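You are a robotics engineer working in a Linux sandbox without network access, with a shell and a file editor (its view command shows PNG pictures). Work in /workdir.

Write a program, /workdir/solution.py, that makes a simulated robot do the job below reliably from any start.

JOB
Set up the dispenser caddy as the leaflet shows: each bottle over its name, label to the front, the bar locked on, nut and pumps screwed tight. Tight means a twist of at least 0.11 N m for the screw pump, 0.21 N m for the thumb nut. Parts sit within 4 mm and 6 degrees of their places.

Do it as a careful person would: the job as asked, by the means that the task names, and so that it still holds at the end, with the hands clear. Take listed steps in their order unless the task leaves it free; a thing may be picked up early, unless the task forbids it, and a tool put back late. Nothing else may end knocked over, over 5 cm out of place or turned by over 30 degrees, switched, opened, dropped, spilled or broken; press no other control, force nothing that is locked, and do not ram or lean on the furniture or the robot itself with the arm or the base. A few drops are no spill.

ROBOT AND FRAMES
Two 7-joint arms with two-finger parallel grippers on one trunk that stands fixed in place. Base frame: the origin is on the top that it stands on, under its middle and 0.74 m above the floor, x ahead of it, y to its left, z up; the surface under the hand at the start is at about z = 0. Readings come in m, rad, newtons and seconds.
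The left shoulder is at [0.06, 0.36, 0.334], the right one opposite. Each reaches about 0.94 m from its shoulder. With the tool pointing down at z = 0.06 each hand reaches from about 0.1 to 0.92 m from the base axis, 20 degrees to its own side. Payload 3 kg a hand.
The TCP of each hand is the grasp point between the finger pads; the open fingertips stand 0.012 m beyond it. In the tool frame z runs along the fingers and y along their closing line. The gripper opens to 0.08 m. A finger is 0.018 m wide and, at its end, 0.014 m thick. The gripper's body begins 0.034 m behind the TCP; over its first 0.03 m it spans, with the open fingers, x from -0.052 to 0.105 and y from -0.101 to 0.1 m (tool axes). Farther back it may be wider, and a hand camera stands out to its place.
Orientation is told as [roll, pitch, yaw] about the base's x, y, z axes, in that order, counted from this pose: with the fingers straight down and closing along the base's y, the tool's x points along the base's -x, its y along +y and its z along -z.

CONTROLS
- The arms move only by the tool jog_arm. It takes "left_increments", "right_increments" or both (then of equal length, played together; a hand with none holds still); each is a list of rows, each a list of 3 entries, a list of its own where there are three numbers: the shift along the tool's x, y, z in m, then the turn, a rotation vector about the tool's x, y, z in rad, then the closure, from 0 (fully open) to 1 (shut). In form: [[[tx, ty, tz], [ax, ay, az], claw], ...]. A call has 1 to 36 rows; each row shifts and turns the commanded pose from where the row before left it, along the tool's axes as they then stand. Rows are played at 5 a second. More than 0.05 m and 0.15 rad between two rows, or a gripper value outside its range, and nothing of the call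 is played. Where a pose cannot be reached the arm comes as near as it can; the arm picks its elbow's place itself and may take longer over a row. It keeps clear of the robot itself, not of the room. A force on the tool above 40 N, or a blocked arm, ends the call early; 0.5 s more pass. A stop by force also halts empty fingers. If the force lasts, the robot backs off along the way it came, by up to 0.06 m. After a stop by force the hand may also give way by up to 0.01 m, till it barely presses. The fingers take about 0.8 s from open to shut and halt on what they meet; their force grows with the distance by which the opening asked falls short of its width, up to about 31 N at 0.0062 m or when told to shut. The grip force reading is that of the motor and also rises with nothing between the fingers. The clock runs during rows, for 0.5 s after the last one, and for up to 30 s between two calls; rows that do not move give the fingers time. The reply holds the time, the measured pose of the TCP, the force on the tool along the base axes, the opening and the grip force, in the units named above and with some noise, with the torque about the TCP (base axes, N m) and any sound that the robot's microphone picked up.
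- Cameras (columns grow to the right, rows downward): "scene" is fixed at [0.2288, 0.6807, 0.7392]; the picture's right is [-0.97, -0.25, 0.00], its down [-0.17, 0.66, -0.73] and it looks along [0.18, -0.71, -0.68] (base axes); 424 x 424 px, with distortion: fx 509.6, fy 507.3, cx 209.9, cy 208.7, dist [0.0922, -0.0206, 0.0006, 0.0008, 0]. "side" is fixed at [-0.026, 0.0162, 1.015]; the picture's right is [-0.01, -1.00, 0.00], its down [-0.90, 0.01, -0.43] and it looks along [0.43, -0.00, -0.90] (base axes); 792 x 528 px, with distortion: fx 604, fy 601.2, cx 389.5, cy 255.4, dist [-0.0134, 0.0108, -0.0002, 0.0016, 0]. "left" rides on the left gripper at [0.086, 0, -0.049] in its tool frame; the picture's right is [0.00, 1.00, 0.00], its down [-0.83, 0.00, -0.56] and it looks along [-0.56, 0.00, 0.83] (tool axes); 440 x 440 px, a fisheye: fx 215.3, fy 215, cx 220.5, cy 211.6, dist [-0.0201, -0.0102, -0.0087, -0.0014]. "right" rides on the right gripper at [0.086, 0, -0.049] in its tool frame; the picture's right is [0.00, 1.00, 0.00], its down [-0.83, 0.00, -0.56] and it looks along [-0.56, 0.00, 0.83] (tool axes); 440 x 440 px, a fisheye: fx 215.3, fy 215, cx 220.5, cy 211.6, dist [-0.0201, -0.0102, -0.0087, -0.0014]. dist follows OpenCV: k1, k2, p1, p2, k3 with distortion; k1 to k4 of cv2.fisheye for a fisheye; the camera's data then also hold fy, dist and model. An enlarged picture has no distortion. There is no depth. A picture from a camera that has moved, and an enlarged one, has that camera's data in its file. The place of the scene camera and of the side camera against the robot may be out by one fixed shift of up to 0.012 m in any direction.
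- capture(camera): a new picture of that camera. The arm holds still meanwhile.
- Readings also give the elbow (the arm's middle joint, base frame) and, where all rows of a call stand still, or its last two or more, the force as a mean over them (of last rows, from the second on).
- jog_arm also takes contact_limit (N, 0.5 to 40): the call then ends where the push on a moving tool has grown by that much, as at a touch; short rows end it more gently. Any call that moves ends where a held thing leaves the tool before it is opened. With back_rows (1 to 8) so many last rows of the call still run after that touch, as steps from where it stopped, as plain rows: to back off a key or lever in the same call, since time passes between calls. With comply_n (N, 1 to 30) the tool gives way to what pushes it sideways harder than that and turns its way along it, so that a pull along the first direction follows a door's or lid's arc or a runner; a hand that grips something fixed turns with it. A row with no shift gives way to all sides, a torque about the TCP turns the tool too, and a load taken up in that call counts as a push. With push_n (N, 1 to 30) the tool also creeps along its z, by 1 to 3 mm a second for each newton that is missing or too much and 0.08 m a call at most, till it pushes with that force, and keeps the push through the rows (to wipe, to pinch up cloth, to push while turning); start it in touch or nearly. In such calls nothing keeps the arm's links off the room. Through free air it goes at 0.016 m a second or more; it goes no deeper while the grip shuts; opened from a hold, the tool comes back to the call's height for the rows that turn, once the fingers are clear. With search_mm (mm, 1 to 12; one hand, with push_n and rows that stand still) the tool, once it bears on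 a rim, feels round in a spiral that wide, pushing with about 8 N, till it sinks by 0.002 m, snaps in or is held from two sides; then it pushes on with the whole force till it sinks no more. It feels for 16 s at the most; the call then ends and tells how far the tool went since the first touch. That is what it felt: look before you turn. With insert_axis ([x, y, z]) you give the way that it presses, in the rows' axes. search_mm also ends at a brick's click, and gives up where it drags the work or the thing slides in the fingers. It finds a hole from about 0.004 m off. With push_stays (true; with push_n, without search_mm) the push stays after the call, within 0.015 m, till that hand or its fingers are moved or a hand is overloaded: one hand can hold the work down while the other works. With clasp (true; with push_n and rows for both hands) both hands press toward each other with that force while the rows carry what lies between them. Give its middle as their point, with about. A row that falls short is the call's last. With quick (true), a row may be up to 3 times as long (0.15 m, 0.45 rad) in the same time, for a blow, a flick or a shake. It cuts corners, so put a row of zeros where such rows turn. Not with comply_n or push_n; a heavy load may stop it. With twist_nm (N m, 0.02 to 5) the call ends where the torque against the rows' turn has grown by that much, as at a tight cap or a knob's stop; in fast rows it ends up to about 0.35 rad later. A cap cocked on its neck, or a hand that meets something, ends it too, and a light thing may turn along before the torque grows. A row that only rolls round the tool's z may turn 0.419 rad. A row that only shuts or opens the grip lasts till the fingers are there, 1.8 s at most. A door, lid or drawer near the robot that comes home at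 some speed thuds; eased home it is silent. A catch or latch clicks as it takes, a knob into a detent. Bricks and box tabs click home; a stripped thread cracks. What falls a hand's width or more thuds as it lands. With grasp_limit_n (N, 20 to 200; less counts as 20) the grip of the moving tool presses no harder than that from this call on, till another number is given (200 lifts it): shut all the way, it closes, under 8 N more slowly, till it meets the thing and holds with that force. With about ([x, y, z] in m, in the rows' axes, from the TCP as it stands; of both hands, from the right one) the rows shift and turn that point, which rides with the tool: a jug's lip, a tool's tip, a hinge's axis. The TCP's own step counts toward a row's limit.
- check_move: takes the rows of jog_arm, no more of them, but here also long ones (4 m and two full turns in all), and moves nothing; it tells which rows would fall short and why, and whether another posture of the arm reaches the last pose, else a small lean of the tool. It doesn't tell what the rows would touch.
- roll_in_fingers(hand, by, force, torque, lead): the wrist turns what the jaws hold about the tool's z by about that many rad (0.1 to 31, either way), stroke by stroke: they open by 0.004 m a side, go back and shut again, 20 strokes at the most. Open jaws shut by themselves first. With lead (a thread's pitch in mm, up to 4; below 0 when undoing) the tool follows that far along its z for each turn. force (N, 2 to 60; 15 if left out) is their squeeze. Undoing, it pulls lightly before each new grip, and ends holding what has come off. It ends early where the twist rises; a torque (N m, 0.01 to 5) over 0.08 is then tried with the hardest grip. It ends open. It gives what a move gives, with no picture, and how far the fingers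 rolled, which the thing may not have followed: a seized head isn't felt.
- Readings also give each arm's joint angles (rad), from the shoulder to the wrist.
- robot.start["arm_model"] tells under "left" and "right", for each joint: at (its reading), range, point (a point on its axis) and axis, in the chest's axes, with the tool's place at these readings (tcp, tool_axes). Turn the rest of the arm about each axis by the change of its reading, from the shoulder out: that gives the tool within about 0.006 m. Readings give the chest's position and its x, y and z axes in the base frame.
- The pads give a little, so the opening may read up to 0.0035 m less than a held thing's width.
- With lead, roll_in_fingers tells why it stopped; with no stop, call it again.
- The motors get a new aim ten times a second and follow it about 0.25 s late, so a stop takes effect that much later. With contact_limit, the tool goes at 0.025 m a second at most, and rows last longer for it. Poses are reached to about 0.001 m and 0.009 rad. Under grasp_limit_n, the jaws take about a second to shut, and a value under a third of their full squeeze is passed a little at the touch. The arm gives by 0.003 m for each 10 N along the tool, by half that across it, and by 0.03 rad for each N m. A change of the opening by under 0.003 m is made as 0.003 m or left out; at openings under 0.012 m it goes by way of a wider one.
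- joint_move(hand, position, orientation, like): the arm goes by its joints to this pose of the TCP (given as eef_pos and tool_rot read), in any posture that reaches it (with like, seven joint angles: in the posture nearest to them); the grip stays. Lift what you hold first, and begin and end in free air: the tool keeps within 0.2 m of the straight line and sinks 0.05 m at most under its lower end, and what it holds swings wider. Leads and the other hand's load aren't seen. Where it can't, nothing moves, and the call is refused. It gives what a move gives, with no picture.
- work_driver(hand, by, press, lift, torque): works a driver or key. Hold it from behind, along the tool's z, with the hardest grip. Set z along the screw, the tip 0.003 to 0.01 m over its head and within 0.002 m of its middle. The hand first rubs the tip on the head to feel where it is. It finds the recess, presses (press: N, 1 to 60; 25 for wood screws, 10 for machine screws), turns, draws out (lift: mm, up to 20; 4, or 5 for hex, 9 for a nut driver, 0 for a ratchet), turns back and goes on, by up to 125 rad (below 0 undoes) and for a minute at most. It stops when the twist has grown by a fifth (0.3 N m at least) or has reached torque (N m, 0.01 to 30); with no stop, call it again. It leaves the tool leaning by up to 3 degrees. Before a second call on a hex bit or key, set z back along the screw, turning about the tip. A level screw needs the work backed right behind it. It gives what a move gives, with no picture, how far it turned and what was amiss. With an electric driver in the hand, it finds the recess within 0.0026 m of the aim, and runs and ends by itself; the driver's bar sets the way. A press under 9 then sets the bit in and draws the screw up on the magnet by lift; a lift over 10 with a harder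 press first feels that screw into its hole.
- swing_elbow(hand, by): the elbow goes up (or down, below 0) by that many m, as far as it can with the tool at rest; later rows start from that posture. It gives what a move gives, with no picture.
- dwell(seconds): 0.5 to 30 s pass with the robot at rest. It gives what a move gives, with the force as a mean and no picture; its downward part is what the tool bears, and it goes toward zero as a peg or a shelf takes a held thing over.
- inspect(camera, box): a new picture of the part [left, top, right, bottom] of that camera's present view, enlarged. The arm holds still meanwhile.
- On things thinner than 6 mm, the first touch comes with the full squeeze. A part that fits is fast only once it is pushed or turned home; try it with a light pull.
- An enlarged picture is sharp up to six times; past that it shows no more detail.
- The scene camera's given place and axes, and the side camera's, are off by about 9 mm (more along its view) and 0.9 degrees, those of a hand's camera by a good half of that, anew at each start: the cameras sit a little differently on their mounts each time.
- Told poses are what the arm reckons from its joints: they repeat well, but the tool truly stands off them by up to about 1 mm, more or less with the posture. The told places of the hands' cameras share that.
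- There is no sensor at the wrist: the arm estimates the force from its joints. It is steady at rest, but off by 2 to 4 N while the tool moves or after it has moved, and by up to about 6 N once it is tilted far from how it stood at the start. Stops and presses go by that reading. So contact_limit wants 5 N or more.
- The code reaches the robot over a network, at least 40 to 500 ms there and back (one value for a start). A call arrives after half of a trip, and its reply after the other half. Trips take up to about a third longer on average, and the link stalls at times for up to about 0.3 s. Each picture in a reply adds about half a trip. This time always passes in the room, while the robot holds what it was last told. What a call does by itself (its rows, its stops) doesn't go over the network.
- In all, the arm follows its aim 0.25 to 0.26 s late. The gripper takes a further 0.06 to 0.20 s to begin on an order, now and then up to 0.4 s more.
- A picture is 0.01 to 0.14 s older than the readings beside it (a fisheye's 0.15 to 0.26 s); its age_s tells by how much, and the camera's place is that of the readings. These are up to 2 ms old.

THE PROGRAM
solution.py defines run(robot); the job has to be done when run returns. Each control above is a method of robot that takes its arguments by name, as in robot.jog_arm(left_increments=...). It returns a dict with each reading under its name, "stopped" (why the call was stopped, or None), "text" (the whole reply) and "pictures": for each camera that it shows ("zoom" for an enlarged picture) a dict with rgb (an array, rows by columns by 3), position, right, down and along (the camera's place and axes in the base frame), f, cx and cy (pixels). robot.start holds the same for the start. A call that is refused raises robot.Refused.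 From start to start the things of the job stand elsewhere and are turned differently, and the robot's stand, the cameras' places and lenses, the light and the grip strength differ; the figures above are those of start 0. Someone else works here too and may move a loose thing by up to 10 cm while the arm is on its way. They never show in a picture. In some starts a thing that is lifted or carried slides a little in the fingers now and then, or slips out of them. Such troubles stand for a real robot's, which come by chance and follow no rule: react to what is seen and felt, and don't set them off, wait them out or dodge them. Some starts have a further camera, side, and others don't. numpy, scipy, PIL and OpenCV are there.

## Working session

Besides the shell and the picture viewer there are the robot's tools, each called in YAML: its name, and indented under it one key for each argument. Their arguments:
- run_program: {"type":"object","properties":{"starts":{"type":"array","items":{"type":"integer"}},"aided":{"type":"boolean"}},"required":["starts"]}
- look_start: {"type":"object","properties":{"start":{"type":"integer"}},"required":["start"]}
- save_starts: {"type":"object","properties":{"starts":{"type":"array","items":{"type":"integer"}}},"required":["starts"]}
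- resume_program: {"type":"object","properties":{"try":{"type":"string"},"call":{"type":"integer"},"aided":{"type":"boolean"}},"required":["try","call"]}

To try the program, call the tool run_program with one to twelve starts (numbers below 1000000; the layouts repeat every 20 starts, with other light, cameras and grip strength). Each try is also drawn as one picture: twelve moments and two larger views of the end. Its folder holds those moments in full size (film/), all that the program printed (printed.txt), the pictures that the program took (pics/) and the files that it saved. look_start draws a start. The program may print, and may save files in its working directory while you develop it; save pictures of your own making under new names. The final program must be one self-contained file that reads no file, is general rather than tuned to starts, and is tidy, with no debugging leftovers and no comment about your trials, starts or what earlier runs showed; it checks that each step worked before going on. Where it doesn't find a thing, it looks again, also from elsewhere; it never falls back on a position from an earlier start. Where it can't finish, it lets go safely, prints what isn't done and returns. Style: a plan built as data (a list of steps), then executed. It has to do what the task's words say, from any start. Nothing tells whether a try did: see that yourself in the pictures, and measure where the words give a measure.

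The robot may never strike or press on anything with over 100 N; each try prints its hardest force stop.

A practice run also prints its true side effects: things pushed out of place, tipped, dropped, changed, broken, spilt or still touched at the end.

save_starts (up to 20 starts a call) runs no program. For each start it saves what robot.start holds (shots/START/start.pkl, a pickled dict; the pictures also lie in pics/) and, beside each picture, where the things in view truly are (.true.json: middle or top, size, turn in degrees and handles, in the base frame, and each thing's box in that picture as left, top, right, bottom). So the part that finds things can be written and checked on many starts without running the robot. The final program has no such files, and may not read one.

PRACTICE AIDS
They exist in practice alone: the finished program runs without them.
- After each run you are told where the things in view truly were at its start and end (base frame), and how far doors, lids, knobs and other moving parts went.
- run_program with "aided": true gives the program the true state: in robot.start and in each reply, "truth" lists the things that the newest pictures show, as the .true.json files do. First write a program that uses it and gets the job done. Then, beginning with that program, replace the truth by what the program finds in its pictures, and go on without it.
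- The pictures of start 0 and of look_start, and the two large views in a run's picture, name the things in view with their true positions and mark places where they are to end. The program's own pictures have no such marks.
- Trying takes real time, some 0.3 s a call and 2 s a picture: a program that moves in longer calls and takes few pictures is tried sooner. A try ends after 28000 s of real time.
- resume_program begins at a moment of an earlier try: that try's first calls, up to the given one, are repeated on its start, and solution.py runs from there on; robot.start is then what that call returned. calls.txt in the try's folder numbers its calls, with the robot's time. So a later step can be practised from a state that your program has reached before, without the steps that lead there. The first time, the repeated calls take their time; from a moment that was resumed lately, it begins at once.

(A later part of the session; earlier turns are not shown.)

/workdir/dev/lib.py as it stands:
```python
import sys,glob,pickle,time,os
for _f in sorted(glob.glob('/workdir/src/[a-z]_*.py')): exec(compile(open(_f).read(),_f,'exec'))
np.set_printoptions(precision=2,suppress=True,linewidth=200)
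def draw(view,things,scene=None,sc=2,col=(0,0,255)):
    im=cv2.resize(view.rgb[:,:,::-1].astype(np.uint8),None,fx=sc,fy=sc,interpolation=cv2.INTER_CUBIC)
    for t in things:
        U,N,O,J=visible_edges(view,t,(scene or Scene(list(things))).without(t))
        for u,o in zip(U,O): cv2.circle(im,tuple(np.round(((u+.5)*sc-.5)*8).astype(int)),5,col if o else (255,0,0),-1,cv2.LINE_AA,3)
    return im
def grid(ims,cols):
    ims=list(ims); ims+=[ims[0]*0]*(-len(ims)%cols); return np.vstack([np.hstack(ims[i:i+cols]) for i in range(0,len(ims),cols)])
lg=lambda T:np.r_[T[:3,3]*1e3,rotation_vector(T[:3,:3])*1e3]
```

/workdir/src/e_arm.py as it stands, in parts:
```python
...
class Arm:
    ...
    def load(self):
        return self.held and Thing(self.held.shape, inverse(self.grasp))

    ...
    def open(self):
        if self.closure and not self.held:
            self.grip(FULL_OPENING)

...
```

```bash
cd /workdir && cat src/c_vision.py
```

```text
# ---------------------------------------------------------------- pictures

# Each material is a line through colours: red and blue against green, and brightness,
# all as logarithms and counted from the colour of the table.
PALETTE = {
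    'table': [(0.01, -0.02, -0.8), (0, 0, -0.2), (-0.01, 0.015, 0.25)],
    'dark': [(-0.03, 0.10, -1.9), (-0.045, 0.13, -0.6)],
    'white': [(-0.04, 0.07, -0.3), (-0.06, 0.10, 0.1), (-0.09, 0.16, 0.45)],
    'green': [(-0.2, -0.1, -0.9), (-0.5, -0.1, -1.2), (-0.3, 0.04, -0.55), (-0.19, 0.15, 0.0)],
    'brown': [(0.3, -0.2, -1.9), (0.42, -0.45, -1.2), (0.27, -0.15, -0.75), (0.18, 0.02, -0.5), (0.04, 0.14, -0.05)],
    'wood': [(0.11, -0.08, -0.1), (0.17, -0.22, -0.55), (0.16, -0.27, -1.1)],
    'brass': [(0.16, -0.62, -0.9), (0.08, -0.42, -0.3), (0.03, -0.33, 0.35), (-0.1, -0.15, 0.6), (-0.12, 0.15, 0.85)],
}
COLOUR_SPREAD = np.array([0.035, 0.045, 0.2], np.float32)
TABLE_POINTS = np.array([(x, y, 0) for x in np.arange(0.12, 0.5, 0.008) for y in np.arange(-0.52, 0.62, 0.008)])


def classify(colours):
    """For each material, how likely each colour belongs to it."""
    colours, distances = colours / COLOUR_SPREAD, []
    for line in PALETTE.values():
        line, pieces = np.array(line, np.float32) / COLOUR_SPREAD, []
        for a, b in zip(line, line[1:]):
            share = np.clip((colours - a) @ (b - a) / ((b - a) @ (b - a)), 0, 1)
            pieces.append(np.linalg.norm(colours - a - share[..., None] * (b - a), axis=-1))
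        distances.append(np.min(pieces, 0))
    odds = np.exp(-2 * (distances - np.min(distances, 0)))
    likely = dict(zip(PALETTE, odds / odds.sum(0)))
    likely['brown'] = likely['brown'] + 0.8 * likely['wood']
    likely['pale'] = likely['white'] + 0.87 * likely['table']
    likely['print'] = 1 - likely['table']
    return likely


def sample(image, pixels):
    pixels = pixels.astype(np.float32)
    return cv2.remap(image, pixels[..., 0], pixels[..., 1], cv2.INTER_LINEAR, borderMode=cv2.BORDER_REPLICATE)


class Camera:
    """How a hand's camera truly sits against its told pose, and the colours that it has shown for the table."""

    def __init__(self):
        self.error, self.table = np.eye(4), []


class View:
    """A picture with its camera. Screens are parts of the robot in its way; detail is an enlarged part of it."""

    def __init__(self, picture, camera, screens):
        self.rgb = np.asarray(picture['rgb'], np.float32)
        axes = np.c_[picture['right'], picture['down'], picture['along']]
        self.told = frame(picture['position'], Rotation.from_matrix(axes).as_matrix())
        self.focal = np.array([picture['f'], picture.get('fy', picture['f'])], float)
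        self.centre = np.array([picture['cx'], picture['cy']], float)
        self.size = np.array(self.rgb.shape[1::-1])
        self.fisheye = picture['dist'] if picture.get('model') == 'fisheye' else None
        self.camera, self.screens, self.detail = camera, screens, None

    @property
    def pose(self):
        return self.told @ self.camera.error

    @property
    def eye(self):
        return self.pose[:3, 3]

    @cached_property
    def smooth(self):
        return cv2.GaussianBlur(np.log(self.rgb + 30), (0, 0), 0.7)

    @cached_property
    def materials(self):
        logs = np.log(cv2.GaussianBlur(self.rgb, (0, 0), 0.7) + 6)
        colours = np.dstack([logs[..., 0] - logs[..., 1], logs[..., 2] - logs[..., 1], logs.mean(2)])
        points = TABLE_POINTS[self.sees(TABLE_POINTS)]
        if len(points) > 500:
            table = sample(colours, self.project(points)[None])[0]
            alike = np.abs(table[:, :2] - np.median(table[:, :2], 0)).sum(1)
            self.camera.table.append(np.median(table[alike <= np.median(alike)], 0))
        return classify(colours - np.median(self.camera.table, 0))

    def pixels(self, local):
        """Pixels of points in the camera's frame."""
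        off = np.hypot(local[..., 0], local[..., 1]) + 1e-12
        if self.fisheye is None:
            bent = off / np.maximum(local[..., 2], 1e-4)
        else:
            angle = np.minimum(np.arctan2(off, local[..., 2]), 1.3)
            bent = angle * (1 + sum(k * angle ** (2 * i + 2) for i, k in enumerate(self.fisheye)))
        return self.centre + self.focal * local[..., :2] * (bent / off)[..., None]

    def project(self, points):
        return self.pixels(apply(inverse(self.pose), points))

    def shows(self, pixels):
        inside = ((pixels >= 3) & (pixels <= self.size - 4)).all(-1)
        if self.fisheye is not None:
            inside &= np.linalg.norm(pixels - self.centre, axis=-1) < self.size[0] / 2 - 5
        return inside

    def sees(self, points, things=()):
        """Which points are in the picture and behind neither these things nor the robot."""
        return (self.shows(self.project(points)) & unhidden(self.eye, points, things)
                & unhidden(self.eye, points, self.screens, 0.001))


# ------------------------------------------------------------- silhouettes


class Window:
    """A small pinhole picture of a ball of space: what each pixel gains if a new thing explains it.

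    A pixel gains 1 where it has the new thing's colour and nothing known accounts for that, and
    loses 1 where it shows the table or a known thing that the new thing would have to hide.
    """

    def __init__(self, view, scene, colours, centre=None, radius=np.inf, size=112):
        axes, half = view.pose[:3, :3], 1.55
        distance = 0.4 if centre is None else np.linalg.norm(centre - view.eye)
        if distance > 1.3 * radius:
            forward = unit(centre - view.eye)
            right = unit(np.cross(axes[:, 1], forward))
            axes, half = np.c_[right, np.cross(forward, right), forward], radius / np.sqrt(distance ** 2 - radius ** 2)
        self.pose, self.size, self.focal = frame(view.eye, axes), size, size / 2 / half
        line = (np.arange(size) - (size - 1) / 2) / self.focal
        local = unit(np.dstack(np.meshgrid(line, line) + (np.ones((size, size)),)))
        self.rays = local @ axes.T
        pixels = view.pixels(self.rays @ view.pose[:3, :3])
        seen = {name: sample(image, pixels) for name, image in view.materials.items()}
        explained, self.depth = self.explain(seen, scene, view.screens)
        inside = np.clip((view.size[0] / 2 - 5 - np.linalg.norm(pixels - view.centre, axis=-1)) / 25, 0, 1)
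        inside[[0, -1]] = inside[:, [0, -1]] = 0
        self.seen = np.dstack([seen[colour] for colour in colours])
        self.fresh = (self.seen - explained[..., None]) * inside[..., None]
        self.area = local[..., 2] ** 3 * 0.3 * distance / self.focal ** 2 * inside
        self.limit = np.where(self.fresh > 0, np.inf, self.depth[..., None])

    def explain(self, seen, scene, screens):
        """How well the known scene accounts for each pixel, and the depth of the thing that does."""
        eye, rays = self.pose[:3, 3], self.rays.reshape(-1, 3)
        ground = eye - rays * eye[2] / np.minimum(rays[:, 2:], -1e-3)
        explained = np.where(scene.on_table(ground), seen['table'].ravel(), 1.0)
        depth = np.full(len(rays), np.inf)
        for thing in scene.things + screens:
            own_eye, own_rays = apply(inverse(thing.pose), eye), rays @ thing.pose[:3, :3]
            for solid in thing.shape.solids:
                entry = solid.entry(own_eye, own_rays, 0.001 if solid.colour else 0.002)
                hit = entry < np.inf
                fits = seen[solid.colour].ravel()[hit] if solid.colour not in (None, 'print') else 1.0
                explained[hit] = np.maximum(explained[hit], fits)
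                depth[hit] = np.minimum(depth[hit], entry[hit])
        return explained.reshape(self.size, -1), depth.reshape(self.size, -1)

    def project(self, points):
        local = apply(inverse(self.pose), points)
        return (self.size - 1) / 2 + self.focal * local[..., :2] / np.maximum(local[..., 2:], 0.004)

    def paint(self, shape, pose):
        """The shape's silhouette: rows, columns and layers of colour, and the depth at each."""
        eye, patches = apply(inverse(pose), self.pose[:3, 3]), []
        for depth, solid in sorted(((np.linalg.norm(s.middle - eye), s) for s in shape.solids), key=lambda r: -r[0]):
            depth += 0.5 * solid.radius
            patches.append((solid.corners, (depth, shape.colours.index(solid.colour))))
            if solid.colour == 'pale':
                heights = solid.corners @ pose[2, :3]
                patches.append((solid.corners[heights > heights.max() - 0.006], (depth, shape.colours.index('white'))))
        patches += [(hole, (0, 0)) for hole in shape.holes]
        pixels = (3 * self.project(apply(pose, np.vstack([patch[0] for patch in patches])))).round().astype(np.int32)
        fine, first = np.zeros((3 * self.size, 3 * self.size, 2), np.float32), 0
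        for corners, paint in patches:
            cv2.fillConvexPoly(fine, cv2.convexHull(pixels[first:first + len(corners)]), paint)
            first += len(corners)
        canvas = fine[::3, ::3]
        rows, columns = np.nonzero(canvas[..., 0] > 0)
        depths, layers = canvas[rows, columns].T
        return (rows, columns, layers.astype(int)), depths

    def tally(self, shape, pose):
        """Over the part of a silhouette that is not hidden: the gain, the area of the right colour, the whole area."""
        spot, depths = self.paint(shape, pose)
        area = self.area[spot[:2]] * (depths < self.limit[spot])
        return area @ self.fresh[spot], area @ self.seen[spot], area.sum()


def seeds(shape, rests, views, scene, count=20000):
    """Promising poses: ways to rest (any way at all, if none are given) laid on pixels of the shape's colour."""
    random = np.random.default_rng(0)
    marks = [(point, shape.colours.index(solid.colour)) for solid in shape.solids for point in solid.skin(shape.spacing)]
    points, layers = map(np.array, zip(*[marks[i] for i in random.permutation(len(marks))[:48]]))
    windows = [Window(view, scene, shape.colours, size=400) for view in views]
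    spots = [window.rays[(window.fresh[..., 0] > 0.5) & (window.rays[..., 2] < -0.2)] for window in windows]
    spots = np.vstack([np.c_[rays, np.tile(view.eye, (len(rays), 1))] for rays, view in zip(spots, views)])
    if not len(spots):
        return []
    weight = -spots[:, 2] ** 3
    rays, eyes = np.split(spots[random.choice(len(spots), count, p=weight / weight.sum())], 2, axis=1)
    anchors = random.choice(points[layers == 0], count)
    if rests:
        ways = np.array(rests)[random.integers(len(rests), size=count)]
        axes = Rotation.from_rotvec(random.uniform(0, TURN, (count, 1)) * Z).as_matrix() @ ways[:, :3, :3]
        anchors = np.einsum('nij,nj->ni', axes, anchors)
        heights = anchors[:, 2] + ways[:, 2, 3]
    else:
        axes = Rotation.from_quat(random.normal(size=(count, 4))).as_matrix()
        anchors = np.einsum('nij,nj->ni', axes, anchors)
        heights = random.uniform(0, 0.14, count)
    origins = eyes + rays * ((heights - eyes[:, 2]) / rays[:, 2])[:, None] - anchors
    placed = np.einsum('nij,kj->nki', axes, points) + origins[:, None]
    score = np.where(scene.on_table(origins) & (placed[..., 2].min(1) > -0.004), 0.0, -np.inf)
    for window in windows:
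        pixels = np.clip(window.project(placed).round().astype(int), 0, window.size - 1)
        spot = pixels[..., 1], pixels[..., 0], layers
        shown = np.linalg.norm(placed - window.pose[:3, 3], axis=2) + 0.01 < window.limit[spot]
        score += (window.fresh[spot] * shown).mean(1)
    chosen = []
    for i in np.argsort(-score)[:600]:
        if score[i] > 0 and all(np.abs(placed[i] - placed[k]).max() > 0.006 + 0.15 * shape.radius for k in chosen):
            chosen.append(i)
    return [frame(origins[i], axes[i]) for i in chosen[:40]]


# ------------------------------------------------------------------- edges

MODEL_ERROR = 0.0003


def visible_edges(view, thing, scene):
    """The edges that a view shows: pixels, normals, which are outlines, and how a step of the thing moves them."""
    points, along, outline = thing.shape.edges(apply(inverse(thing.pose), view.eye))
    points, along = apply(thing.pose, points), along @ thing.pose[:3, :3].T
    keep = view.sees(points, scene.things) & (np.abs(np.sum(unit(points - view.eye) * along, 1)) < 0.96)
    points, pixels = points[keep], view.project(points[keep])
    normals = unit(view.project(points + 1e-4 * along[keep]) - pixels)[:, ::-1] * [-1, 1]
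    slope = np.array([np.sum((view.project(points + 1e-6 * axis) - pixels) * normals, 1) for axis in np.eye(3)]).T / 1e-6
    return pixels, normals, outline[keep], np.c_[slope, np.cross(points - thing.middle, slope)]


def edges_across(view, pixels, normals, reach):
    """For each half pixel along the normals: its offset, and the contrast where there is an edge."""
    offsets = np.arange(-reach - 1, reach + 1.25, 0.5)
    line = pixels[:, None] + offsets[None, :, None] * normals[:, None]
    tangents = (normals[:, ::-1] * [1, -1])[:, None]
    profile = np.mean([sample(view.smooth, line + k * tangents) for k in (-2, -1, 0, 1, 2)], 0)
    contrast = np.linalg.norm(profile[:, 2:] - profile[:, :-2], axis=2)
    before, here, after = contrast[:, :-2], contrast[:, 1:-1], contrast[:, 2:]
    exact = offsets[2:-2] + 0.25 * np.clip((after - before) / np.maximum(2 * here - before - after, 1e-6), -1, 1)
    return exact, np.where((here >= before) & (here > after), here, 0)


def clarity(contrast):
    return np.clip((contrast - 0.015) / 0.06, 0, 1)


def scan_edges(thing, views, scene, freedom):
    """Move a thing within its freedom to where the most of its outline lies near edges."""
    scans, reach = [], 40
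    for view in views:
        pixels, normals, outline, jacobian = visible_edges(view, thing, scene)
        chosen = np.flatnonzero(outline)[::1 + outline.sum() // 150]
        if len(chosen) > 2:
            edges = clarity(edges_across(view, pixels[chosen], normals[chosen], reach)[1])
            scans.append((edges.astype(np.float32), jacobian[chosen] @ freedom))
    random, best = np.random.default_rng(0), np.zeros((1, 6))
    for scale in (0.7, 0.4, 0.25, 0.15, 0.08) if scans else ():
        trials = np.vstack([best, best[random.integers(len(best), size=500)] + scale * random.normal(size=(500, 6))])
        trials, hits = trials * freedom.any(0), []
        for edges, jacobian in scans:
            spread = 1.2 + 0.5 * scale * np.median(np.linalg.norm(jacobian, axis=1))
            nearness = np.exp(-0.5 * (np.arange(-int(3 * spread), int(3 * spread) + 1) / spread) ** 2)
            near = np.minimum(cv2.filter2D(edges, -1, nearness[None], borderType=cv2.BORDER_CONSTANT), 1)
            near[:, [0, -1]] = 0
            columns = np.clip(2 * (trials @ jacobian.T + reach) + 0.5, 0, 4 * reach).astype(int)
            hits.append(near[np.arange(len(near)), columns])
        best = trials[np.argsort(0.03 * np.sum(trials ** 2, 1) - np.hstack(hits).mean(1))[:30]]
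    thing.pose = nudged(thing.pose, freedom @ best[0], thing.middle)


def fit_edges(thing, views, scene, freedom):
    """Move a thing within its freedom onto the edges in the views.

    Returns the share of its outline that was found, and the information on its six coordinates.
    """
    start, views = thing.pose, views + [view.detail for view in views if view.detail]
    scan_edges(thing, views, scene, freedom)
    for reach, crease_weight in ((3, 0), (2.5, 0.3), (2, 0.3), (2, 0.3)):
        information, pull, found = np.zeros((6, 6)), np.zeros(6), [np.zeros(3)]
        for view in views:
            pixels, normals, outline, jacobian = visible_edges(view, thing, scene)
            if len(pixels) > 2:
                variance = 5 * (1 + np.sum((MODEL_ERROR * jacobian[:, :3]) ** 2, 1))
                offsets, contrast = edges_across(view, pixels, normals, reach)
                merit = contrast / (contrast + 0.1) * np.exp(-0.7 * (offsets / reach) ** 2)
                likeliest = np.arange(len(pixels)), merit.argmax(1)
                offset, clear = offsets[likeliest], clarity(contrast[likeliest])
                weight = clear * np.where(outline, 1, crease_weight) / (1 + (2 * offset / reach) ** 2) ** 2 / variance
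                information += jacobian.T @ (jacobian * weight[:, None])
                pull += jacobian.T @ (weight * offset)
                found.append((clear * np.exp(-0.5 * (offset / 1.2) ** 2))[outline])
        drift = np.linalg.pinv(freedom) @ step_between(start, thing.pose, apply(start, thing.shape.middle))
        step = freedom @ np.linalg.solve(freedom.T @ information @ freedom + np.eye(6), freedom.T @ pull - drift)
        thing.pose = nudged(thing.pose, step, thing.middle)
    return np.concatenate(found).mean(), information
```

```bash
cd /workdir && cat src/a_geom.py; cat build.sh; cat dev/harness.py
```

```text
"""Set up the dispenser caddy: bottles, locking bar, thumb nut and pumps.

The hand cameras find each thing by its coloured silhouette and then place it by its edges.
The job is a list of steps (PLAN, at the end); every step is checked before the next begins.
Lengths are in metres, angles in radians, poses are 4 x 4 matrices.
"""
import heapq
import itertools
from dataclasses import dataclass, field, replace
from functools import cached_property, lru_cache, partial

import cv2
import numpy as np
from scipy.optimize import least_squares
from scipy.spatial import ConvexHull
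from scipy.spatial.transform import Rotation

# ------------------------------------------------------------------- poses

X, Y, Z = np.eye(3)
TURN = 2 * np.pi
HALF, QUARTER = TURN / 2, TURN / 4
DOWN = np.diag([-1.0, 1.0, -1.0])


def rotation(vector):
    return cv2.Rodrigues(np.array(vector, float))[0]


def rotation_vector(matrix):
    return Rotation.from_matrix(matrix).as_rotvec()


def frame(position=(0, 0, 0), axes=None):
    pose = np.eye(4)
    pose[:3, 3] = position
    if axes is not None:
        pose[:3, :3] = axes
    return pose


def spin(vector):
    return frame(axes=rotation(vector))


def standing(position, yaw):
    return frame(position, rotation(yaw * Z))


def inverse(pose):
    return frame(-pose[:3, :3].T @ pose[:3, 3], pose[:3, :3].T)


def apply(pose, points):
    return np.asarray(points, float) @ pose[:3, :3].T + pose[:3, 3]


def shifted(pose, offset):
    return frame(pose[:3, 3] + offset, pose[:3, :3])


def nudged(pose, step, pivot):
    """The pose turned by step[3:] about a pivot and shifted by step[:3], in base axes."""
    turn = rotation(step[3:])
    return frame(pivot + turn @ (pose[:3, 3] - pivot) + step[:3], turn @ pose[:3, :3])


def step_between(a, b, pivot):
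    """The step that nudges pose a into pose b."""
    change = b @ inverse(a)
    return np.r_[apply(change, pivot) - pivot, rotation_vector(change[:3, :3])]


def separation(a, b):
    """Distance and angle between two poses."""
    step = step_between(a, b, a[:3, 3])
    return np.linalg.norm(step[:3]), np.linalg.norm(step[3:])


def between(a, b, length, angle):
    """Poses on the straight way from a (left out) to b, at most this length and angle apart."""
    step = step_between(a, b, a[:3, 3])
    count = int(max(np.linalg.norm(step[:3]) / length, np.linalg.norm(step[3:]) / angle)) + 1
    return [nudged(a, step * (i + 1) / count, a[:3, 3]) for i in range(count)]


def along_path(poses, length, angle):
    return [pose for a, b in zip(poses, poses[1:]) for pose in between(a, b, length, angle)]


def wrap(angle):
    return (angle + HALF) % TURN - HALF


def heading(vector):
    return np.arctan2(vector[1], vector[0])


def compass(angle):
    return np.array([np.cos(angle), np.sin(angle), 0.0])


def angles(count):
    return np.arange(count) * TURN / count


def tilt_of(pose):
    return np.arccos(np.clip(pose[2, 2], -1, 1))


def turn_onto(a, b):
    """The shortest rotation vector that takes one direction to another."""
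    axis = np.cross(a, b)
    return unit(axis) * np.arctan2(np.linalg.norm(axis), a @ b)


def unit(vector):
    return vector / (np.linalg.norm(vector, axis=-1, keepdims=True) + 1e-12)


# ------------------------------------------------------------------ shapes


def edge_samples(a, b, one_face, other_face):
    """Rows of point, direction and the normals of the two faces, about every 3 mm of an edge."""
    count = int(np.linalg.norm(b - a) / 0.003 + 0.6) or 1
    share = (np.arange(count)[:, None] + 0.5) / count
    return np.hstack([a + share * (b - a), np.tile(np.r_[unit(b - a), one_face, other_face], (count, 1))])


class Solid:
    """A convex body: the hull of some corners."""

    def __init__(self, corners, colour=None):
        self.corners, self.colour = np.array(corners, float), colour
        self.hull = ConvexHull(self.corners)
        planes = np.unique(self.hull.equations.round(6) + 0.0, axis=0)
        self.normals, self.offsets = planes[:, :3], planes[:, 3]
        self.middle = self.corners.mean(0)
        self.radius = np.linalg.norm(self.corners - self.middle, axis=1).max()

    def moved(self, pose):
        return Solid(apply(pose, self.corners), self.colour)

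    def distance(self, points):
        """At most the true distance of each point; below zero inside."""
        return (self.normals @ points.T + self.offsets[:, None]).max(0)

    def entry(self, eye, rays, margin):
        """How far each unit ray runs until it enters the body, grown by a margin."""
        depth = np.full(len(rays), np.inf)
        towards = self.middle - eye
        near = np.flatnonzero(towards @ towards - (rays @ towards) ** 2 < (self.radius + 2 * abs(margin)) ** 2)
        rate = rays[near] @ self.normals.T + 1e-12
        crossing = (margin - self.normals @ eye - self.offsets) / rate
        enter = np.where(rate < 0, crossing, -np.inf).max(1)
        leave = np.where(rate > 0, crossing, np.inf).min(1)
        depth[near] = np.where((enter < leave) & (enter > 0), enter, np.inf)
        return depth

    def edges(self):
        normals = self.hull.equations[:, :3]
        for face, (corners, neighbours) in enumerate(zip(self.hull.simplices, self.hull.neighbors)):
            for k, other in enumerate(neighbours):
                if other > face and normals[face] @ normals[other] < 0.9999:
                    yield edge_samples(*self.corners[np.delete(corners, k)], normals[face], normals[other])

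    def skin(self, spacing):
        points = []
        for triangle in self.corners[self.hull.simplices]:
            count = int(np.linalg.norm(triangle - triangle[[1, 2, 0]], axis=1).max() / spacing) + 1
            i, j = np.triu_indices(count + 1)
            points.append(np.c_[i, j - i, count - j] / count @ triangle)
        points = np.vstack([self.corners] + points)
        return points[np.unique((points / spacing).round(), axis=0, return_index=True)[1]]


def box(xs, ys, zs, colour=None, bevel=0.0):
    """A cuboid; each extent is a pair, or a single number for a half width."""
    low, high = np.array([extent if np.ndim(extent) else (-extent, extent) for extent in (xs, ys, zs)]).T
    signs = np.array(list(itertools.product((-1, 1), repeat=3)))
    corners = [(low + high) / 2 + signs * ((high - low) / 2 - bevel * (1 - axis)) for axis in np.eye(3)]
    return Solid(np.unique(np.vstack(corners), axis=0), colour)


def ring(radius, z, x=0.0, sides=24):
    return np.array([(x, 0, z) + radius * compass(angle) for angle in angles(sides)])


def lathe(profile, colour=None, x=0.0, sides=24):
    """A round body about an upright axis, from pairs of radius and height."""
    return Solid(np.vstack([ring(radius, z, x, sides) for radius, z in profile]), colour)


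def rod(radius, bottom, top, colour=None, x=0.0, sides=24):
    return lathe([(radius, bottom), (radius, top)], colour, x, sides)


class Shape:
    """Solids, the rims of their openings (corners and facing, along z) and holes that one can see through.

    A turned shape looks the same from all round its z.
    """

    def __init__(self, solids, rims=(), holes=(), spacing=0.004, turned=False):
        self.solids, self.rims, self.holes, self.spacing, self.turned = solids, rims, holes, spacing, turned
        self.corners = np.vstack([solid.corners for solid in self.solids])
        self.low, self.high = self.corners.min(0), self.corners.max(0)
        self.middle = (self.low + self.high) / 2 * Z
        self.radius = np.linalg.norm(self.corners - self.middle, axis=1).max()
        self.colours = list(dict.fromkeys(solid.colour for solid in self.solids))

    def joined(self, other, pose):
        """This shape with another fixed to it; what ends up deep inside is left out."""
        solids = [solid.moved(pose) for solid in other.solids]
        rims = [(apply(pose, corners), pose[:3, :3] @ facing) for corners, facing in other.rims]
        return Shape(self.solids + [s for s in solids if self.distance(s.middle[None]) > -0.015], [*self.rims, *rims])

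    @cached_property
    def skin(self):
        points = np.vstack([solid.skin(self.spacing) for solid in self.solids])
        for corners, facing in self.rims:
            points = points[Solid(np.vstack([corners + 0.001 * facing, corners - 0.01 * facing])).distance(points) > 0]
        return points

    @cached_property
    def edge_table(self):
        rims = [edge_samples(corners[i - 1], corners[i], facing, 0 * Z)
                for corners, facing in self.rims for i in range(len(corners))]
        return np.vstack(rims + [edge for solid in self.solids for edge in solid.edges()])

    def distance(self, points):
        return np.min([solid.distance(points) for solid in self.solids], 0)

    def entry(self, eye, rays, margin):
        return np.min([solid.entry(eye, rays, margin) for solid in self.solids], 0)

    def edges(self, eye):
        """Points and directions of the edges that an eye sees, and which of them are outlines."""
        points, along, one_face, other_face = np.split(self.edge_table, 4, axis=1)
        one, other = [np.sum((eye - points) * face, 1) > 0 for face in (one_face, other_face)]
        outline = one != other
        index = np.flatnonzero(outline | one & (np.sum(one_face * other_face, 1) < 0.85))
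        depth = np.linalg.norm(points[index] - eye, axis=1)
        index = index[self.entry(eye, unit(points[index] - eye), -0.0002) > depth]
        return points[index], along[index], outline[index]


@dataclass(eq=False)
class Thing:
    shape: Shape
    pose: np.ndarray = None

    @property
    def middle(self):
        return apply(self.pose, self.shape.middle)

    @property
    def corners(self):
        return apply(self.pose, self.shape.corners)

    def entry(self, eye, rays, margin):
        return self.shape.entry(apply(inverse(self.pose), eye), rays @ self.pose[:3, :3], margin)


def lowest(shape, pose):
    return apply(pose, shape.corners)[:, 2].min()


def unhidden(eye, points, things, margin=-0.0003):
    rays, depth = unit(points - eye), np.linalg.norm(points - eye, axis=1)
    seen = np.ones(len(points), bool)
    for thing in things:
        seen[seen] = thing.entry(eye, rays[seen], margin) > depth[seen]
    return seen


#!/bin/bash
# build.sh [final]
cd /workdir; cat src/[a-z]_*.py > solution.py
[ "$1" = final ] || printf "\n\nimport sys; sys.path.insert(0,'/workdir/dev'); import harness; run = harness.wrapped(globals())\n" >> solution.py
python3 -m py_compile solution.py && wc -l solution.py
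"""dev only: wraps the program's namespace with logging; also replays logs offline"""
import pickle,time,os,sys,traceback,builtins,numpy as np,cv2
np.set_printoptions(precision=2,suppress=True,linewidth=220)
TN={'caddy':'dispenser caddy','bar':'locking bar','nut':'thumb nut','pump':'screw pump'}
def pack(r):
    r=dict(r); r['pictures']={k:dict(p,rgb=cv2.imencode('.png',np.asarray(p['rgb']))[1]) for k,p in (r.get('pictures') or {}).items()}; return r
def unpack(r):
    r=dict(r); r['pictures']={k:dict(p,rgb=cv2.imdecode(p['rgb'],1)) for k,p in r['pictures'].items()}; return r
def records(path):
    with open(path,'rb') as f:
        while True:
            try: yield pickle.load(f)
            except (EOFError,pickle.UnpicklingError): return
class Stop(BaseException): pass
class Proxy:
    def __init__(s,robot,out,save=True):
        s.r=robot; s.Refused=robot.Refused; s.n=0; s.out=out; s.truth={}; s.t=0
        s.f=open('calls.pkl','wb') if save else None
        s.start=s.note('start',{},robot.start)
    def note(s,name,k,r):
        if s.f: pickle.dump((name,k,pack(r)),s.f); s.f.flush()
        if r.get('truth') and r.get('pictures'):
            for n in {t['name'] for t in r['truth']}:
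                new=[t for t in r['truth'] if t['name']==n]
                s.truth[n]=new+([t for t in s.truth.get(n,[]) if all(np.linalg.norm(np.subtract(t['centre'],u['centre']))>.02 for u in new)][:3-len(new)] if n=='screw pump' else [])
        s.t=r.get('t',s.t)
        return {k:v for k,v in r.items() if k!='truth'}
    def __getattr__(s,name):
        def f(**k):
            s.n+=1
            try: r=getattr(s.r,name)(**k)
            except s.Refused as e:
                s.out('REFUSED',name,e)
                if s.f: pickle.dump((name,k,dict(refused=str(e),pictures={})),s.f)
                raise
            if isinstance(s.r,Replay): s.n=s.r.i
            ex=[x for x in r['text'].split('\n') if x.strip() and not x.startswith(('left_','right_','chest','t:','head pan','truth')) and 'joints allow' not in x and 'every row' not in x and not x.startswith('hardest press') and 'another posture' not in x]
            if ex and name not in('capture','inspect'):
                h=k.get('hand') or ('left' if 'left_increments' in k else 'right')
                s.out('   >',name,h[0],r.get(h+'_eef_pos'),r.get(h+'_contact_force'),' | '.join(ex).replace("the force on the tool changed by as much as was asked; the commanded pose now lies on the row's line, as far along as the tool got",'CONTACT')[:230])
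            return s.note(name,k,r)
        return f
class Replay:
    class Refused(Exception): pass
    def __init__(s,path,stop=10**9):
        s.R=list(records(path)); s.i=0; s.start=unpack(s.R[0][2]); s.stop=stop
    def __getattr__(s,name):
        def f(**k):
            while name!='check_move' and s.i+1<len(s.R) and s.R[s.i+1][0]=='check_move': s.i+=1
            if s.i+1>=min(len(s.R),s.stop+1): raise Stop('end of log')
            if s.R[s.i+1][0]!=name:
                if name=='check_move': return dict(text='every row is in reach')
                raise Stop(f'diverged at {s.i+1}: {name} vs {s.R[s.i+1][0]}')
            s.i+=1; r=s.R[s.i][2]
            if 'refused' in r: raise s.Refused(r['refused'])
            return unpack(r)
        return f
def instrument(g,robot,save=True,logfile='log.txt'):
    F=open(logfile,'w') if logfile else sys.stdout; t0=time.time(); P=None
    def out(*a): builtins.print(f'[{P.n if P else 0:4d} {P.t if P else 0:5.0f} {time.time()-t0:4.0f}]',*a,file=F,flush=True)
    P=Proxy(robot,out,save); g['P']=P; g['out']=out
    def pr(*a):
        out('##',*a)
        if save and not str(a[0]).startswith('done'): builtins.print(P.n,*a)
    g['print']=pr
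    def err(item,pose=None):
        pose=item.pose if pose is None else pose
        if pose is None: return 'None'
        m=g['apply'](pose,(item.shape.low+item.shape.high)/2); T=P.truth.get(TN.get(item.name,item.name)); tilt=np.degrees(g['tilt_of'](pose)); yaw=np.degrees(g['heading'](pose[:3,0]))
        s=f'{(pose[:3,3]*1e3).round(1)} y{yaw:.0f} t{tilt:.1f}'
        if T:
            t=min(T,key=lambda t:np.linalg.norm(t['centre']-m)); s+=f' err{((m-t["centre"])*1e3).round(1)} dy{(yaw-t["yaw"]+180)%360-180:.0f} T{t["tilt"]}'
        return s
    g['err']=err; last={}
    def wrap(owner,name,after=None,before=None):
        fn=owner[name] if isinstance(owner,dict) else getattr(owner,name)
        def w(*a,**k):
            if before: before(*a,**k)
            r=fn(*a,**k)
            if after: after(r,*a,**k)
            return r
        if isinstance(owner,dict): owner[name]=w
        else: setattr(owner,name,w)
    g['hook']=wrap; J=g['Job']; fs=lambda f:f's{f.support:.1f} m{f.match:.2f} o{f.outline:.2f}'
    wrap(J,'__init__',lambda r,j,*a:g.update(JOB=j))
    E=g['Evidence']; wrap(E,'follow',lambda r,*a:last.update(fit=r))
    wrap(g,'locate',lambda r,item,gs,views,sc:out(f' locate {item.name} v{len(views)}',fs(r),f'sc{r.score*1e4:.0f}',err(item,r.pose) if r.pose is not None else None))
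    wrap(J,'confirm',lambda r,j,item,*a:(not r or not last['fit'].present) and out(' confirm',item.name,r,fs(last['fit']),err(item)))
    fn=J.refit
    def refit(j,item,*a,**k):
        p0=item.pose
        try: fn(j,item,*a,**k)
        finally: f=last['fit']; st=g['step_between'](p0,f.pose,p0[:3,3]); out(' refit',item.name,fs(f),'d',(st[:3]*1e3).round(1),np.degrees(st[3:]).round(1),err(item,f.pose))
    J.refit=refit
    wrap(g,'calibrate',lambda r,m,item,*a:out('calibrate',round(r*1e3,2),(m.error[:3,3]*1e3).round(1),(g['rotation_vector'](m.error[:3,:3])*1e3).round(1),err(item)))
    pat=[]
    wrap(g,'lettering',lambda r,*a:pat.append(None if r is None else round(float(r)*1e3,1)))
    wrap(g,'read_label',lambda r,b,*a:(out(' label',r,pat,err(b)),pat.clear()))
    def gr(grasp): return f'spot{(grasp[:3,3]*1e3).round(1)} z{grasp[:3,2].round(2)} x{grasp[:3,0].round(2)}'
    wrap(J,'plan_pick',lambda r,j,part,*a:out('PICK',part.name,r[0].side,gr(r[1]),'out',(r[2][-1]*1e3).round()))
    wrap(J,'set_down',lambda r,j,arm,pl:out('SET',arm.held.name,r,'z',round((arm.held.pose[2,3]-pl.pose[2,3])*1e3,1),'on',pl.anchor.name if pl.anchor else ('table',pl.pose[:3,3].round(2),pl.pose[2,2].round(1))))
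    wrap(J,'plan_stroke',lambda r,j,part,*a:out('TURN',part.name,r[0].side,round(r[2],2),{k[0]:round(float(v[1]),2) for k,v in j.threads.items()}))
    def snap(r,j,*a):
        if save: pickle.dump(dict(poses=[i.pose for i in j.all],rest=j.rest.pose,fitted=[(j.all.index(p),o) for p,o in j.fitted.items()],threads=j.threads,cams=[(a.camera.error,a.camera.table) for a in j.arms],table=(j.scene.left,j.scene.right,j.scene.back)),open(f'state_{P.n}.pkl','wb'))
    wrap(J,'__init__',lambda r,j,*a:setattr(j,'all',list(j.items)))
    wrap(J,'examine',snap); wrap(J,'fit_in',snap); wrap(J,'get_bearings',snap)
    wrap(g['Scene'],'find_sides',lambda r,s,*a:out('table',round(s.left,3),round(s.right,3),round(s.back,3)))
    return P
def restore(g,S):
    J=g['Job']; init=J.__init__
    def new(j,robot):
        init(j,robot); j.rest.pose=S['rest']; j.threads=S['threads']; j.scene.left,j.scene.right,j.scene.back=S['table']
        for i,p in zip(j.all,S['poses']): i.pose=p
        for a,(e,t) in zip(j.arms,S['cams']): a.camera.error,a.camera.table=e,t
        for i,o in S['fitted']: j.fit_in(j.all[i],o)
        P=g['PLAN']; P[0].action=lambda j:None; names=list(g['POCKETS'])
        P[1].names=[(n,) for n in names if j.bottles[n] not in j.fitted]; P[2].names=[()]*(j.bar not in j.fitted); P[3].names=[()]*(j.nut not in j.fitted)
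        P[4].names=[(n,) for n in names if not any(p.name=='pump' and abs(o[0,3]-g['POCKETS'][n])<.01 for p,o in j.fitted.items())]
        P[:]=[s for s in P if s.names][:S.get('steps',9)]
    J.__init__=new
def wrapped(g):
    run=g['run']
    def go(robot):
        resumed=robot.start['t']>1
        if resumed:
            folder,n,*steps=open('/workdir/dev/resume.txt').read().split(); folder='/workdir/runs/'+folder; start={}
            for i,(_,_,r) in zip(range(int(n)+1),records(folder+'/calls.pkl')): start.update({k:v for k,v in r.items() if k not in('pictures','refused')})
            robot.start={**start,**robot.start}
        P=instrument(g,robot)
        if resumed: restore(g,dict(pickle.load(open(f'{folder}/state_{n}.pkl','rb')),steps=int(steps[0])+1 if steps else 9))
        try: run(P)
        except Exception: g['out'](traceback.format_exc()); builtins.print(traceback.format_exc()[-600:])
        g['out']('END')
    return go
```

```bash
cd /workdir && grep -n "" runs/030_start0/log.txt | awk -F'[][]' '{split($2,a," "); if (a[1]>=760) print}' | cut -c1-170 | head -70; python3 - <<'E'
import json
for t in json.load(open('/workdir/shots/0/pics/000_side.true.json')) if False else []: pass
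E
ls shots/0 shots/0/pics | head -30
```

```text
141:[ 763  1257 1315]  refit caddy s0.6 m0.76 o0.78 d [-0.4  0.   0. ] [0. 0. 0.] [434.1  73.2   0. ] y-84 t0.0 err[0.1 0.2 3.5] dy-0 T0
142:[ 763  1257 1316]  refit pump s0.4 m0.84 o0.68 d [0.  0.1 0.7] [0. 0. 1.] [424.4 168.8 107.7] y-85 t0.0 err[ 0.8  0.1 -0.8] dy-1 T0
143:[ 763  1257 1316] ## done: screw a pump tight on the shampoo
144:[ 778  1280 1329]  locate pump v2 s0.6 m0.75 o0.67 sc15 [ 402.3 -170.3   24.7] y16 t92.1 err[-2.  -0.2 -0.2] dy-3 T90
145:[ 778  1280 1351] ## trouble: there is no way to take the pump and put it down
146:[ 807  1345 1384]  locate pump v2 s0.6 m0.74 o0.65 sc18 [ 402.5 -170.3   24.7] y16 t92.1 err[-1.6 -0.3 -0.2] dy-3 T90
147:[ 807  1345 1405] ## trouble: there is no way to take the pump and put it down
148:[ 834  1407 1438]  locate pump v2 s0.6 m0.75 o0.68 sc18 [ 402.3 -170.3   24.7] y16 t92.1 err[-1.9 -0.3 -0.2] dy-3 T90
149:[ 834  1407 1465] ## trouble: there is no way to take the pump and put it down
150:[ 861  1471 1500]  locate pump v2 s0.5 m0.72 o0.65 sc17 [ 402.4 -170.5   24.7] y16 t92.1 err[-1.8 -0.4 -0.2] dy-3 T90
151:[ 861  1471 1524] ## trouble: there is no way to take the pump and put it down
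152:[ 888  1536 1558]  locate pump v2 s0.6 m0.74 o0.67 sc17 [ 402.4 -170.2   24.7] y16 t92.1 err[-1.7 -0.2 -0.2] dy-3 T90
153:[ 888  1536 1583] ## trouble: there is no way to take the pump and put it down
154:[ 915  1601 1616]  locate pump v2 s0.6 m0.77 o0.68 sc17 [ 402.3 -170.3   24.7] y16 t92.1 err[-1.9 -0.2 -0.2] dy-3 T90
155:[ 915  1601 1640] ## trouble: there is no way to take the pump and put it down
156:[ 942  1667 1675]  locate pump v2 s0.5 m0.73 o0.67 sc17 [ 402.7 -170.5   24.7] y15 t92.1 err[-1.4 -0.4 -0.2] dy-4 T90
157:[ 942  1667 1702] ## trouble: there is no way to take the pump and put it down
158:[ 969  1734 1739]  locate pump v2 s0.6 m0.75 o0.66 sc18 [ 402.6 -170.2   24.7] y16 t92.1 err[-1.5 -0.2 -0.2] dy-3 T90
159:[ 969  1734 1764] ## trouble: there is no way to take the pump and put it down
160:[ 996  1800 1798]  locate pump v2 s0.6 m0.78 o0.66 sc19 [ 402.5 -170.1   24.7] y16 t92.1 err[-1.6 -0.1 -0.2] dy-3 T90
161:[ 996  1800 1819] ## trouble: there is no way to take the pump and put it down
162:[1023  1863 1850]  locate pump v2 s0.6 m0.77 o0.66 sc18 [ 402.5 -170.4   24.7] y16 t92.1 err[-1.7 -0.4 -0.2] dy-3 T90
163:[1023  1863 1872] ## trouble: there is no way to take the pump and put it down
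164:[1025  1893 1883] ## NOT DONE: screw a pump tight on the conditioner
165:[1025  1893 1883] ## NOT DONE: screw a pump tight on the body wash
166:[1025  1893 1883] ## NOT DONE: check the finished caddy
167:[1025  1893 1883] END
shots/0:
pics
start.pkl

shots/0/pics:
000_left.json
000_left.png
000_left.true.json
000_right.json
000_right.png
000_right.true.json
000_scene.json
000_scene.png
000_scene.true.json
000_side.json
000_side.png
000_side.true.json
```

```bash
cd /workdir && cat dev/sim.py dev/d2.py dev/show.py dev/ed.py | cut -c1-260
```

```text
"""kinematic stand-in: sim.py [-m] starts"""
import sys; sys.path.insert(0,"/workdir/dev")
exec(open("/workdir/dev/lib.py").read()); from t8 import layout
RIGHT={0:-.602,2:-.602,4:-.558,7:-.718,8:-.682,10:-.502,14:-.594,15:-.606,16:-.61,17:-.566,19:-.642,13:-.606}
class Fake:
    class Refused(Exception): pass
    def __init__(s,n):
        s.start=pickle.load(open(f'/workdir/shots/{n}/start.pkl','rb')); s.calls=0
    def set(s,side,pose,q=None):
        a=s.job.rig.arms[side]; q=a.posture(pose) if q is None else q; s.calls+=1
        r={'stopped':None,'text':'',f'{side}_eef_pos':pose[:3,3],f'{side}_tool_rot':Rotation.from_matrix(pose[:3,:3]@DOWN).as_euler('xyz')}
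        if q is None: print('   !no IK',side,pose[:3,3])
        else:
            r[f'{side}_joint angles']=q; P=a.linkage.forward(q)[1]; r[f'{side}_elbow']=P[3]
            s.miny=min(getattr(s,'miny',1),P[2:5,1].min()-s.job.scene.right)
        return r
    def jog_arm(s,left_increments=None,right_increments=None,**k):
        side='left' if left_increments else 'right'; a=s.job.rig.arms[side]; pose=a.pose
        for t,w,c in left_increments or right_increments: pose=pose@frame(t,rotation(w))
        r=s.set(side,pose); w=(1-c)*.08
        if c==1: w=a.held.width(a.grasp) if a.held else s.target
        r[f'{side}_gripper_width']=w; r['stopped']='torque' if 'twist_nm' in k else None; return r
    def joint_move(s,hand,position,orientation,like): return s.set(hand,frame(position,Rotation.from_euler('xyz',orientation).as_matrix()@DOWN),np.array(like))
    def check_move(s,**k): return dict(text='every row is in reach')
    def dwell(s,**k): return dict(stopped=None)
    def roll_in_fingers(s,hand,**k):
        p=s.job.rig.arms[hand].pose; p[2,3]=.1185; return dict(s.set(hand,p),text='rose to the torque')
class V:
    def __init__(s,a): s.eye=apply(a.pose,CAMERA)
Arm.look=lambda a,p=None:V(a)
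read_label=lambda *a:True
calibrate=lambda *a:0
Scene.find_sides=lambda *a:None
class J(Job):
    def take_stock(j,views,items,slack,anew=None):
        for it in items:
            if it.pose is None: it.pose=j.truth[it]
        if j.rest.pose is None: j.rest.pose=j.rest0
    def refit(j,*a,**k): pass
    def approach(j,arm,part,grasp):
        j.rig.robot.target=part.width(grasp); return Job.approach(j,arm,part,grasp)
    def check_all(j): j.views_of(j.caddy,2,j.arms); j.leave()
    def watch(j,part,view):
        part.pose[2,3]=max(part.pose[2,3],.108 if part.name=='pump' else .104); o=inverse(j.caddy.pose)@part.pose
        if part.name=='pump' and any(j.necks[n] is part.goals[0] and t>12.7 for n,(f,t) in j.threads.items()): o=o@spin(.5*Z)
        return o
    def plan_stroke(j,*a):
        r=Job.plan_stroke(j,*a); j.log[-1]+=r[0].side[0]; return r
    def plan_pick(j,part,f=1):
        if f>1: j.log.append('FINE'); return Job.plan_pick(j,part,f)
        t=time.time(); r=Job.plan_pick(j,part); gp=hand_fits(r[0],part.pose@r[1],part.opening(r[1]),Room(j.scene)); j.log+=[f'[{gp*1e3:.1f}]']*int(gp<.003); j.log.append(f"{part.name[:4]}:{r[0].side[0]}{np.degrees(HALF-tilt_of(part.pose@r[1])):.0f}"+(f'({time.
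    def set_down(j,arm,place):
        r=Job.set_down(j,arm,place); j.placed=(arm.held,place.pose); j.log[-1]+='>'+(place.anchor.name[:4] if place.anchor else 'TABLE')+f"{np.degrees(HALF-tilt_of(arm.pose)):.0f}"; return r
    def deliver(j,*a):
        Job.deliver(j,*a); it,P=j.placed; it.pose=P
        if it is j.nut and -.5<P[2,2]<-.1: it.pose=frame(P[:3,3]*(1,1,0)+.0148*Z,rotation(turn_onto(P[:3,2],P[:3,2]*(1,1,0)))@P[:3,:3])
def trial(n,seed=0,move=False):
    rng=np.random.default_rng(n+100*seed); rb=Fake(n); j=J(rb); rb.job=j; j.log=[]; T=layout(n); j.truth={}; j.scene.right=RIGHT.get(n,-.58); j.scene.left=.65
    names={'dispenser caddy':[j.caddy],'pump stand':[j.stand],'leaflet':[j.leaflet],'locking bar':[j.bar],'thumb nut':[j.nut],'screw pump':list(j.pumps),**{k+' bottle':[b] for k,b in j.bottles.items()}}; lie=[]
    for t in T:
        if names.get(t['name']):
            it=names[t['name']].pop()
            if t['tilt']>20: lie.append((it,t)); continue
            P=standing(0*Z,np.radians(t['yaw'])); it.pose=shifted(P,np.array(t['centre'])-apply(P,it.shape.middle))
            if abs(it.pose[2,3])<.0011: it.pose[2,3]=0
    if j.nut.pose is None: j.nut.pose=frame((.26,-.2,0))
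    for it in names['screw pump']: lie.append((it,dict(centre=[.3,-.35,0])))
    j.rest.pose=j.rest0=j.bar.pose@frame((.005,0,-REST_TOP))
    for it,t in lie:
        room=Room(j.scene)
        for k in range(300):
            if t['centre'][2]>.018 and t['centre'][2]<.03:
                rest=lying(it.shape,PUMP_ROLL*float(os.environ.get('SG',-1))); z=np.array([.33,-.944,0]); P=standing(0*Z,heading(z)-heading(rest[:3,2]))@rest; it.pose=shifted(P,(np.array(t['centre'])+rng.normal(size=3)*k*.0001-apply(P,(it.shape.low+it.shape.hi
                if room.gap(it)>-.001: break
                continue
            rest=it.rests[rng.integers(2)]; P=standing(0*Z,np.radians(t.get('yaw',0))-heading(rest[:3,0]) if k<20 and not move else rng.uniform(0,TURN))@rest; it.pose=shifted(P,(np.array(t['centre'])+rng.normal(size=3)*k*.0004-apply(P,(it.shape.low+it.shape.hi
            if room.gap(it)>.0005: break
    if move and seed%2==0: j.nut.pose=j.nut.pose@j.nut.rests[1]
    if move:
        for it in rng.choice([*j.bottles.values(),j.nut,j.caddy,j.stand][:5],2,replace=False):
            room,p0=Room(j.scene.without(it)),it.pose
            for k in range(100):
                it.pose=nudged(p0,np.r_[rng.uniform(.03,.1)*compass(rng.uniform(0,TURN)),0,0,rng.normal()*.3],it.middle)
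                if room.gap(it)>.015: break
            else: it.pose=p0
    for it in j.items: j.truth[it]=it.pose; it.pose=None
    j.rest.pose=None; t0=time.time(); msg='OK'
    try:
        for step in PLAN:
            for names in step.names: getattr(j,step.action.__name__)(*names)
    except Trouble as e: msg=f'TROUBLE {step.task.format(*names)[:25]}: {e}'
    print(n,msg,f'{time.time()-t0:.0f}s calls {rb.calls} wall {rb.miny:.2f}',' '.join(j.log),flush=True); return j
if __name__=='__main__':
    A=sys.argv[1:]; seed=int(A.pop(0)[2:]) if A[0].startswith('-m') else 0
    for n in map(int,A): j=trial(n,seed,seed>0)
import sys,collections; __name__='x'; exec(open('sim.py').read())
def diag(j,part):
    room=Room(j.scene); rest=Room(j.scene.without(part)); holds=holds_on(part,part.pose,3); R=[]; ways=list(itertools.islice(ways_out(part,rest),5))
    print(part.name,part.pose[:3,3],part.pose[:3,2],part.pose[:3,0], 'gap',rest.gap(part),[[o.round(3).tolist() for o in w[1:2]] for w in ways])
    rooms={getattr(t,'name','body'):Room(Scene([t])) for t in j.scene.things}
    for arm in j.arms:
        for grp in holds:
            for c,g in grp:
                hand=part.pose@g
                if arm.strain(hand)<np.inf: R.append((hand_fits(arm,hand,part.opening(g),room),arm,g))
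    print(len(R),sum(r[0]>SNUG for r in R))
    for gap,arm,g in sorted(R,key=lambda r:-r[0])[:14]:
        hand=part.pose@g; G=sorted((round(min(r.gap(hand_at(backed(hand,b),part.opening(g))) for b in (0,.025,.07))*1e3,1),n) for n,r in rooms.items())[:3]
        W=[round(rest.clearance(arm,along_path([shifted(hand,o) for o in [0*Z]+w],.012,1),part.width(g))*1e3,1) for w in ways]
        print(round(gap*1e3,1),arm.side,g[:3,3].round(3).tolist(),hand[:3,2].round(2).tolist(),hand[:3,0].round(2).tolist(),G,W,arm.route(PARKING[arm.side],backed(hand),room,part.opening(g)) is not None)
o=J.plan_pick
def pp(j,part,f=1):
    if f>1: diag(j,part); raise Trouble('x')
    return o(j,part)
J.plan_pick=pp
for n in map(int,sys.argv[1:]): j=trial(n)
"""show.py RUN call... : zoom pictures (with true things drawn) -> v/a.png ; -r raw"""
import sys; sys.path.insert(0,'/workdir/dev')
from bench import *
A=sys.argv[1:]; raw='-r' in A; mark='-m' in A; A=[a for a in A if a[0]!='-']; run='/workdir/runs/'+A[0]; C=list(map(int,A[1:])); V,M=views_of(run,min(C)-6,max(C)+2); mounts(run,M); ims=[]
for c in C:
    v=max((v for v in V if v.i<=c),key=lambda v:v.i); w=v if raw or not v.detail else v.detail
    im=draw(w,[t for t in true_items(v.truth) if t.name!='leaflet'] if mark else [],sc=1); im=cv2.resize(im,(400,400),interpolation=cv2.INTER_AREA); cv2.putText(im,f'{v.i}{v.side[0]}',(3,14),0,.5,(0,255,255)); ims.append(im)
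cv2.imwrite('/workdir/dev/v/a.png',grid(ims,min(4,len(ims))))
class Ed:
    def __init__(s,name): s.p='/workdir/'+(name if '/' in name else __import__('glob').glob(f'/workdir/src/{name}_*.py')[0][9:]); s.s=open(s.p).read()
    def __call__(s,a,b):
        assert a in s.s,'NOT FOUND: '+a; s.s=s.s.replace(a,b); s.save()
    def between(s,a,b,new):
        i=s.s.index(a); k=s.s.index(b,i) if b else len(s.s); s.s=s.s[:i]+new+s.s[k:]; s.save()
    def save(s): open(s.p,'w').write(s.s)
```

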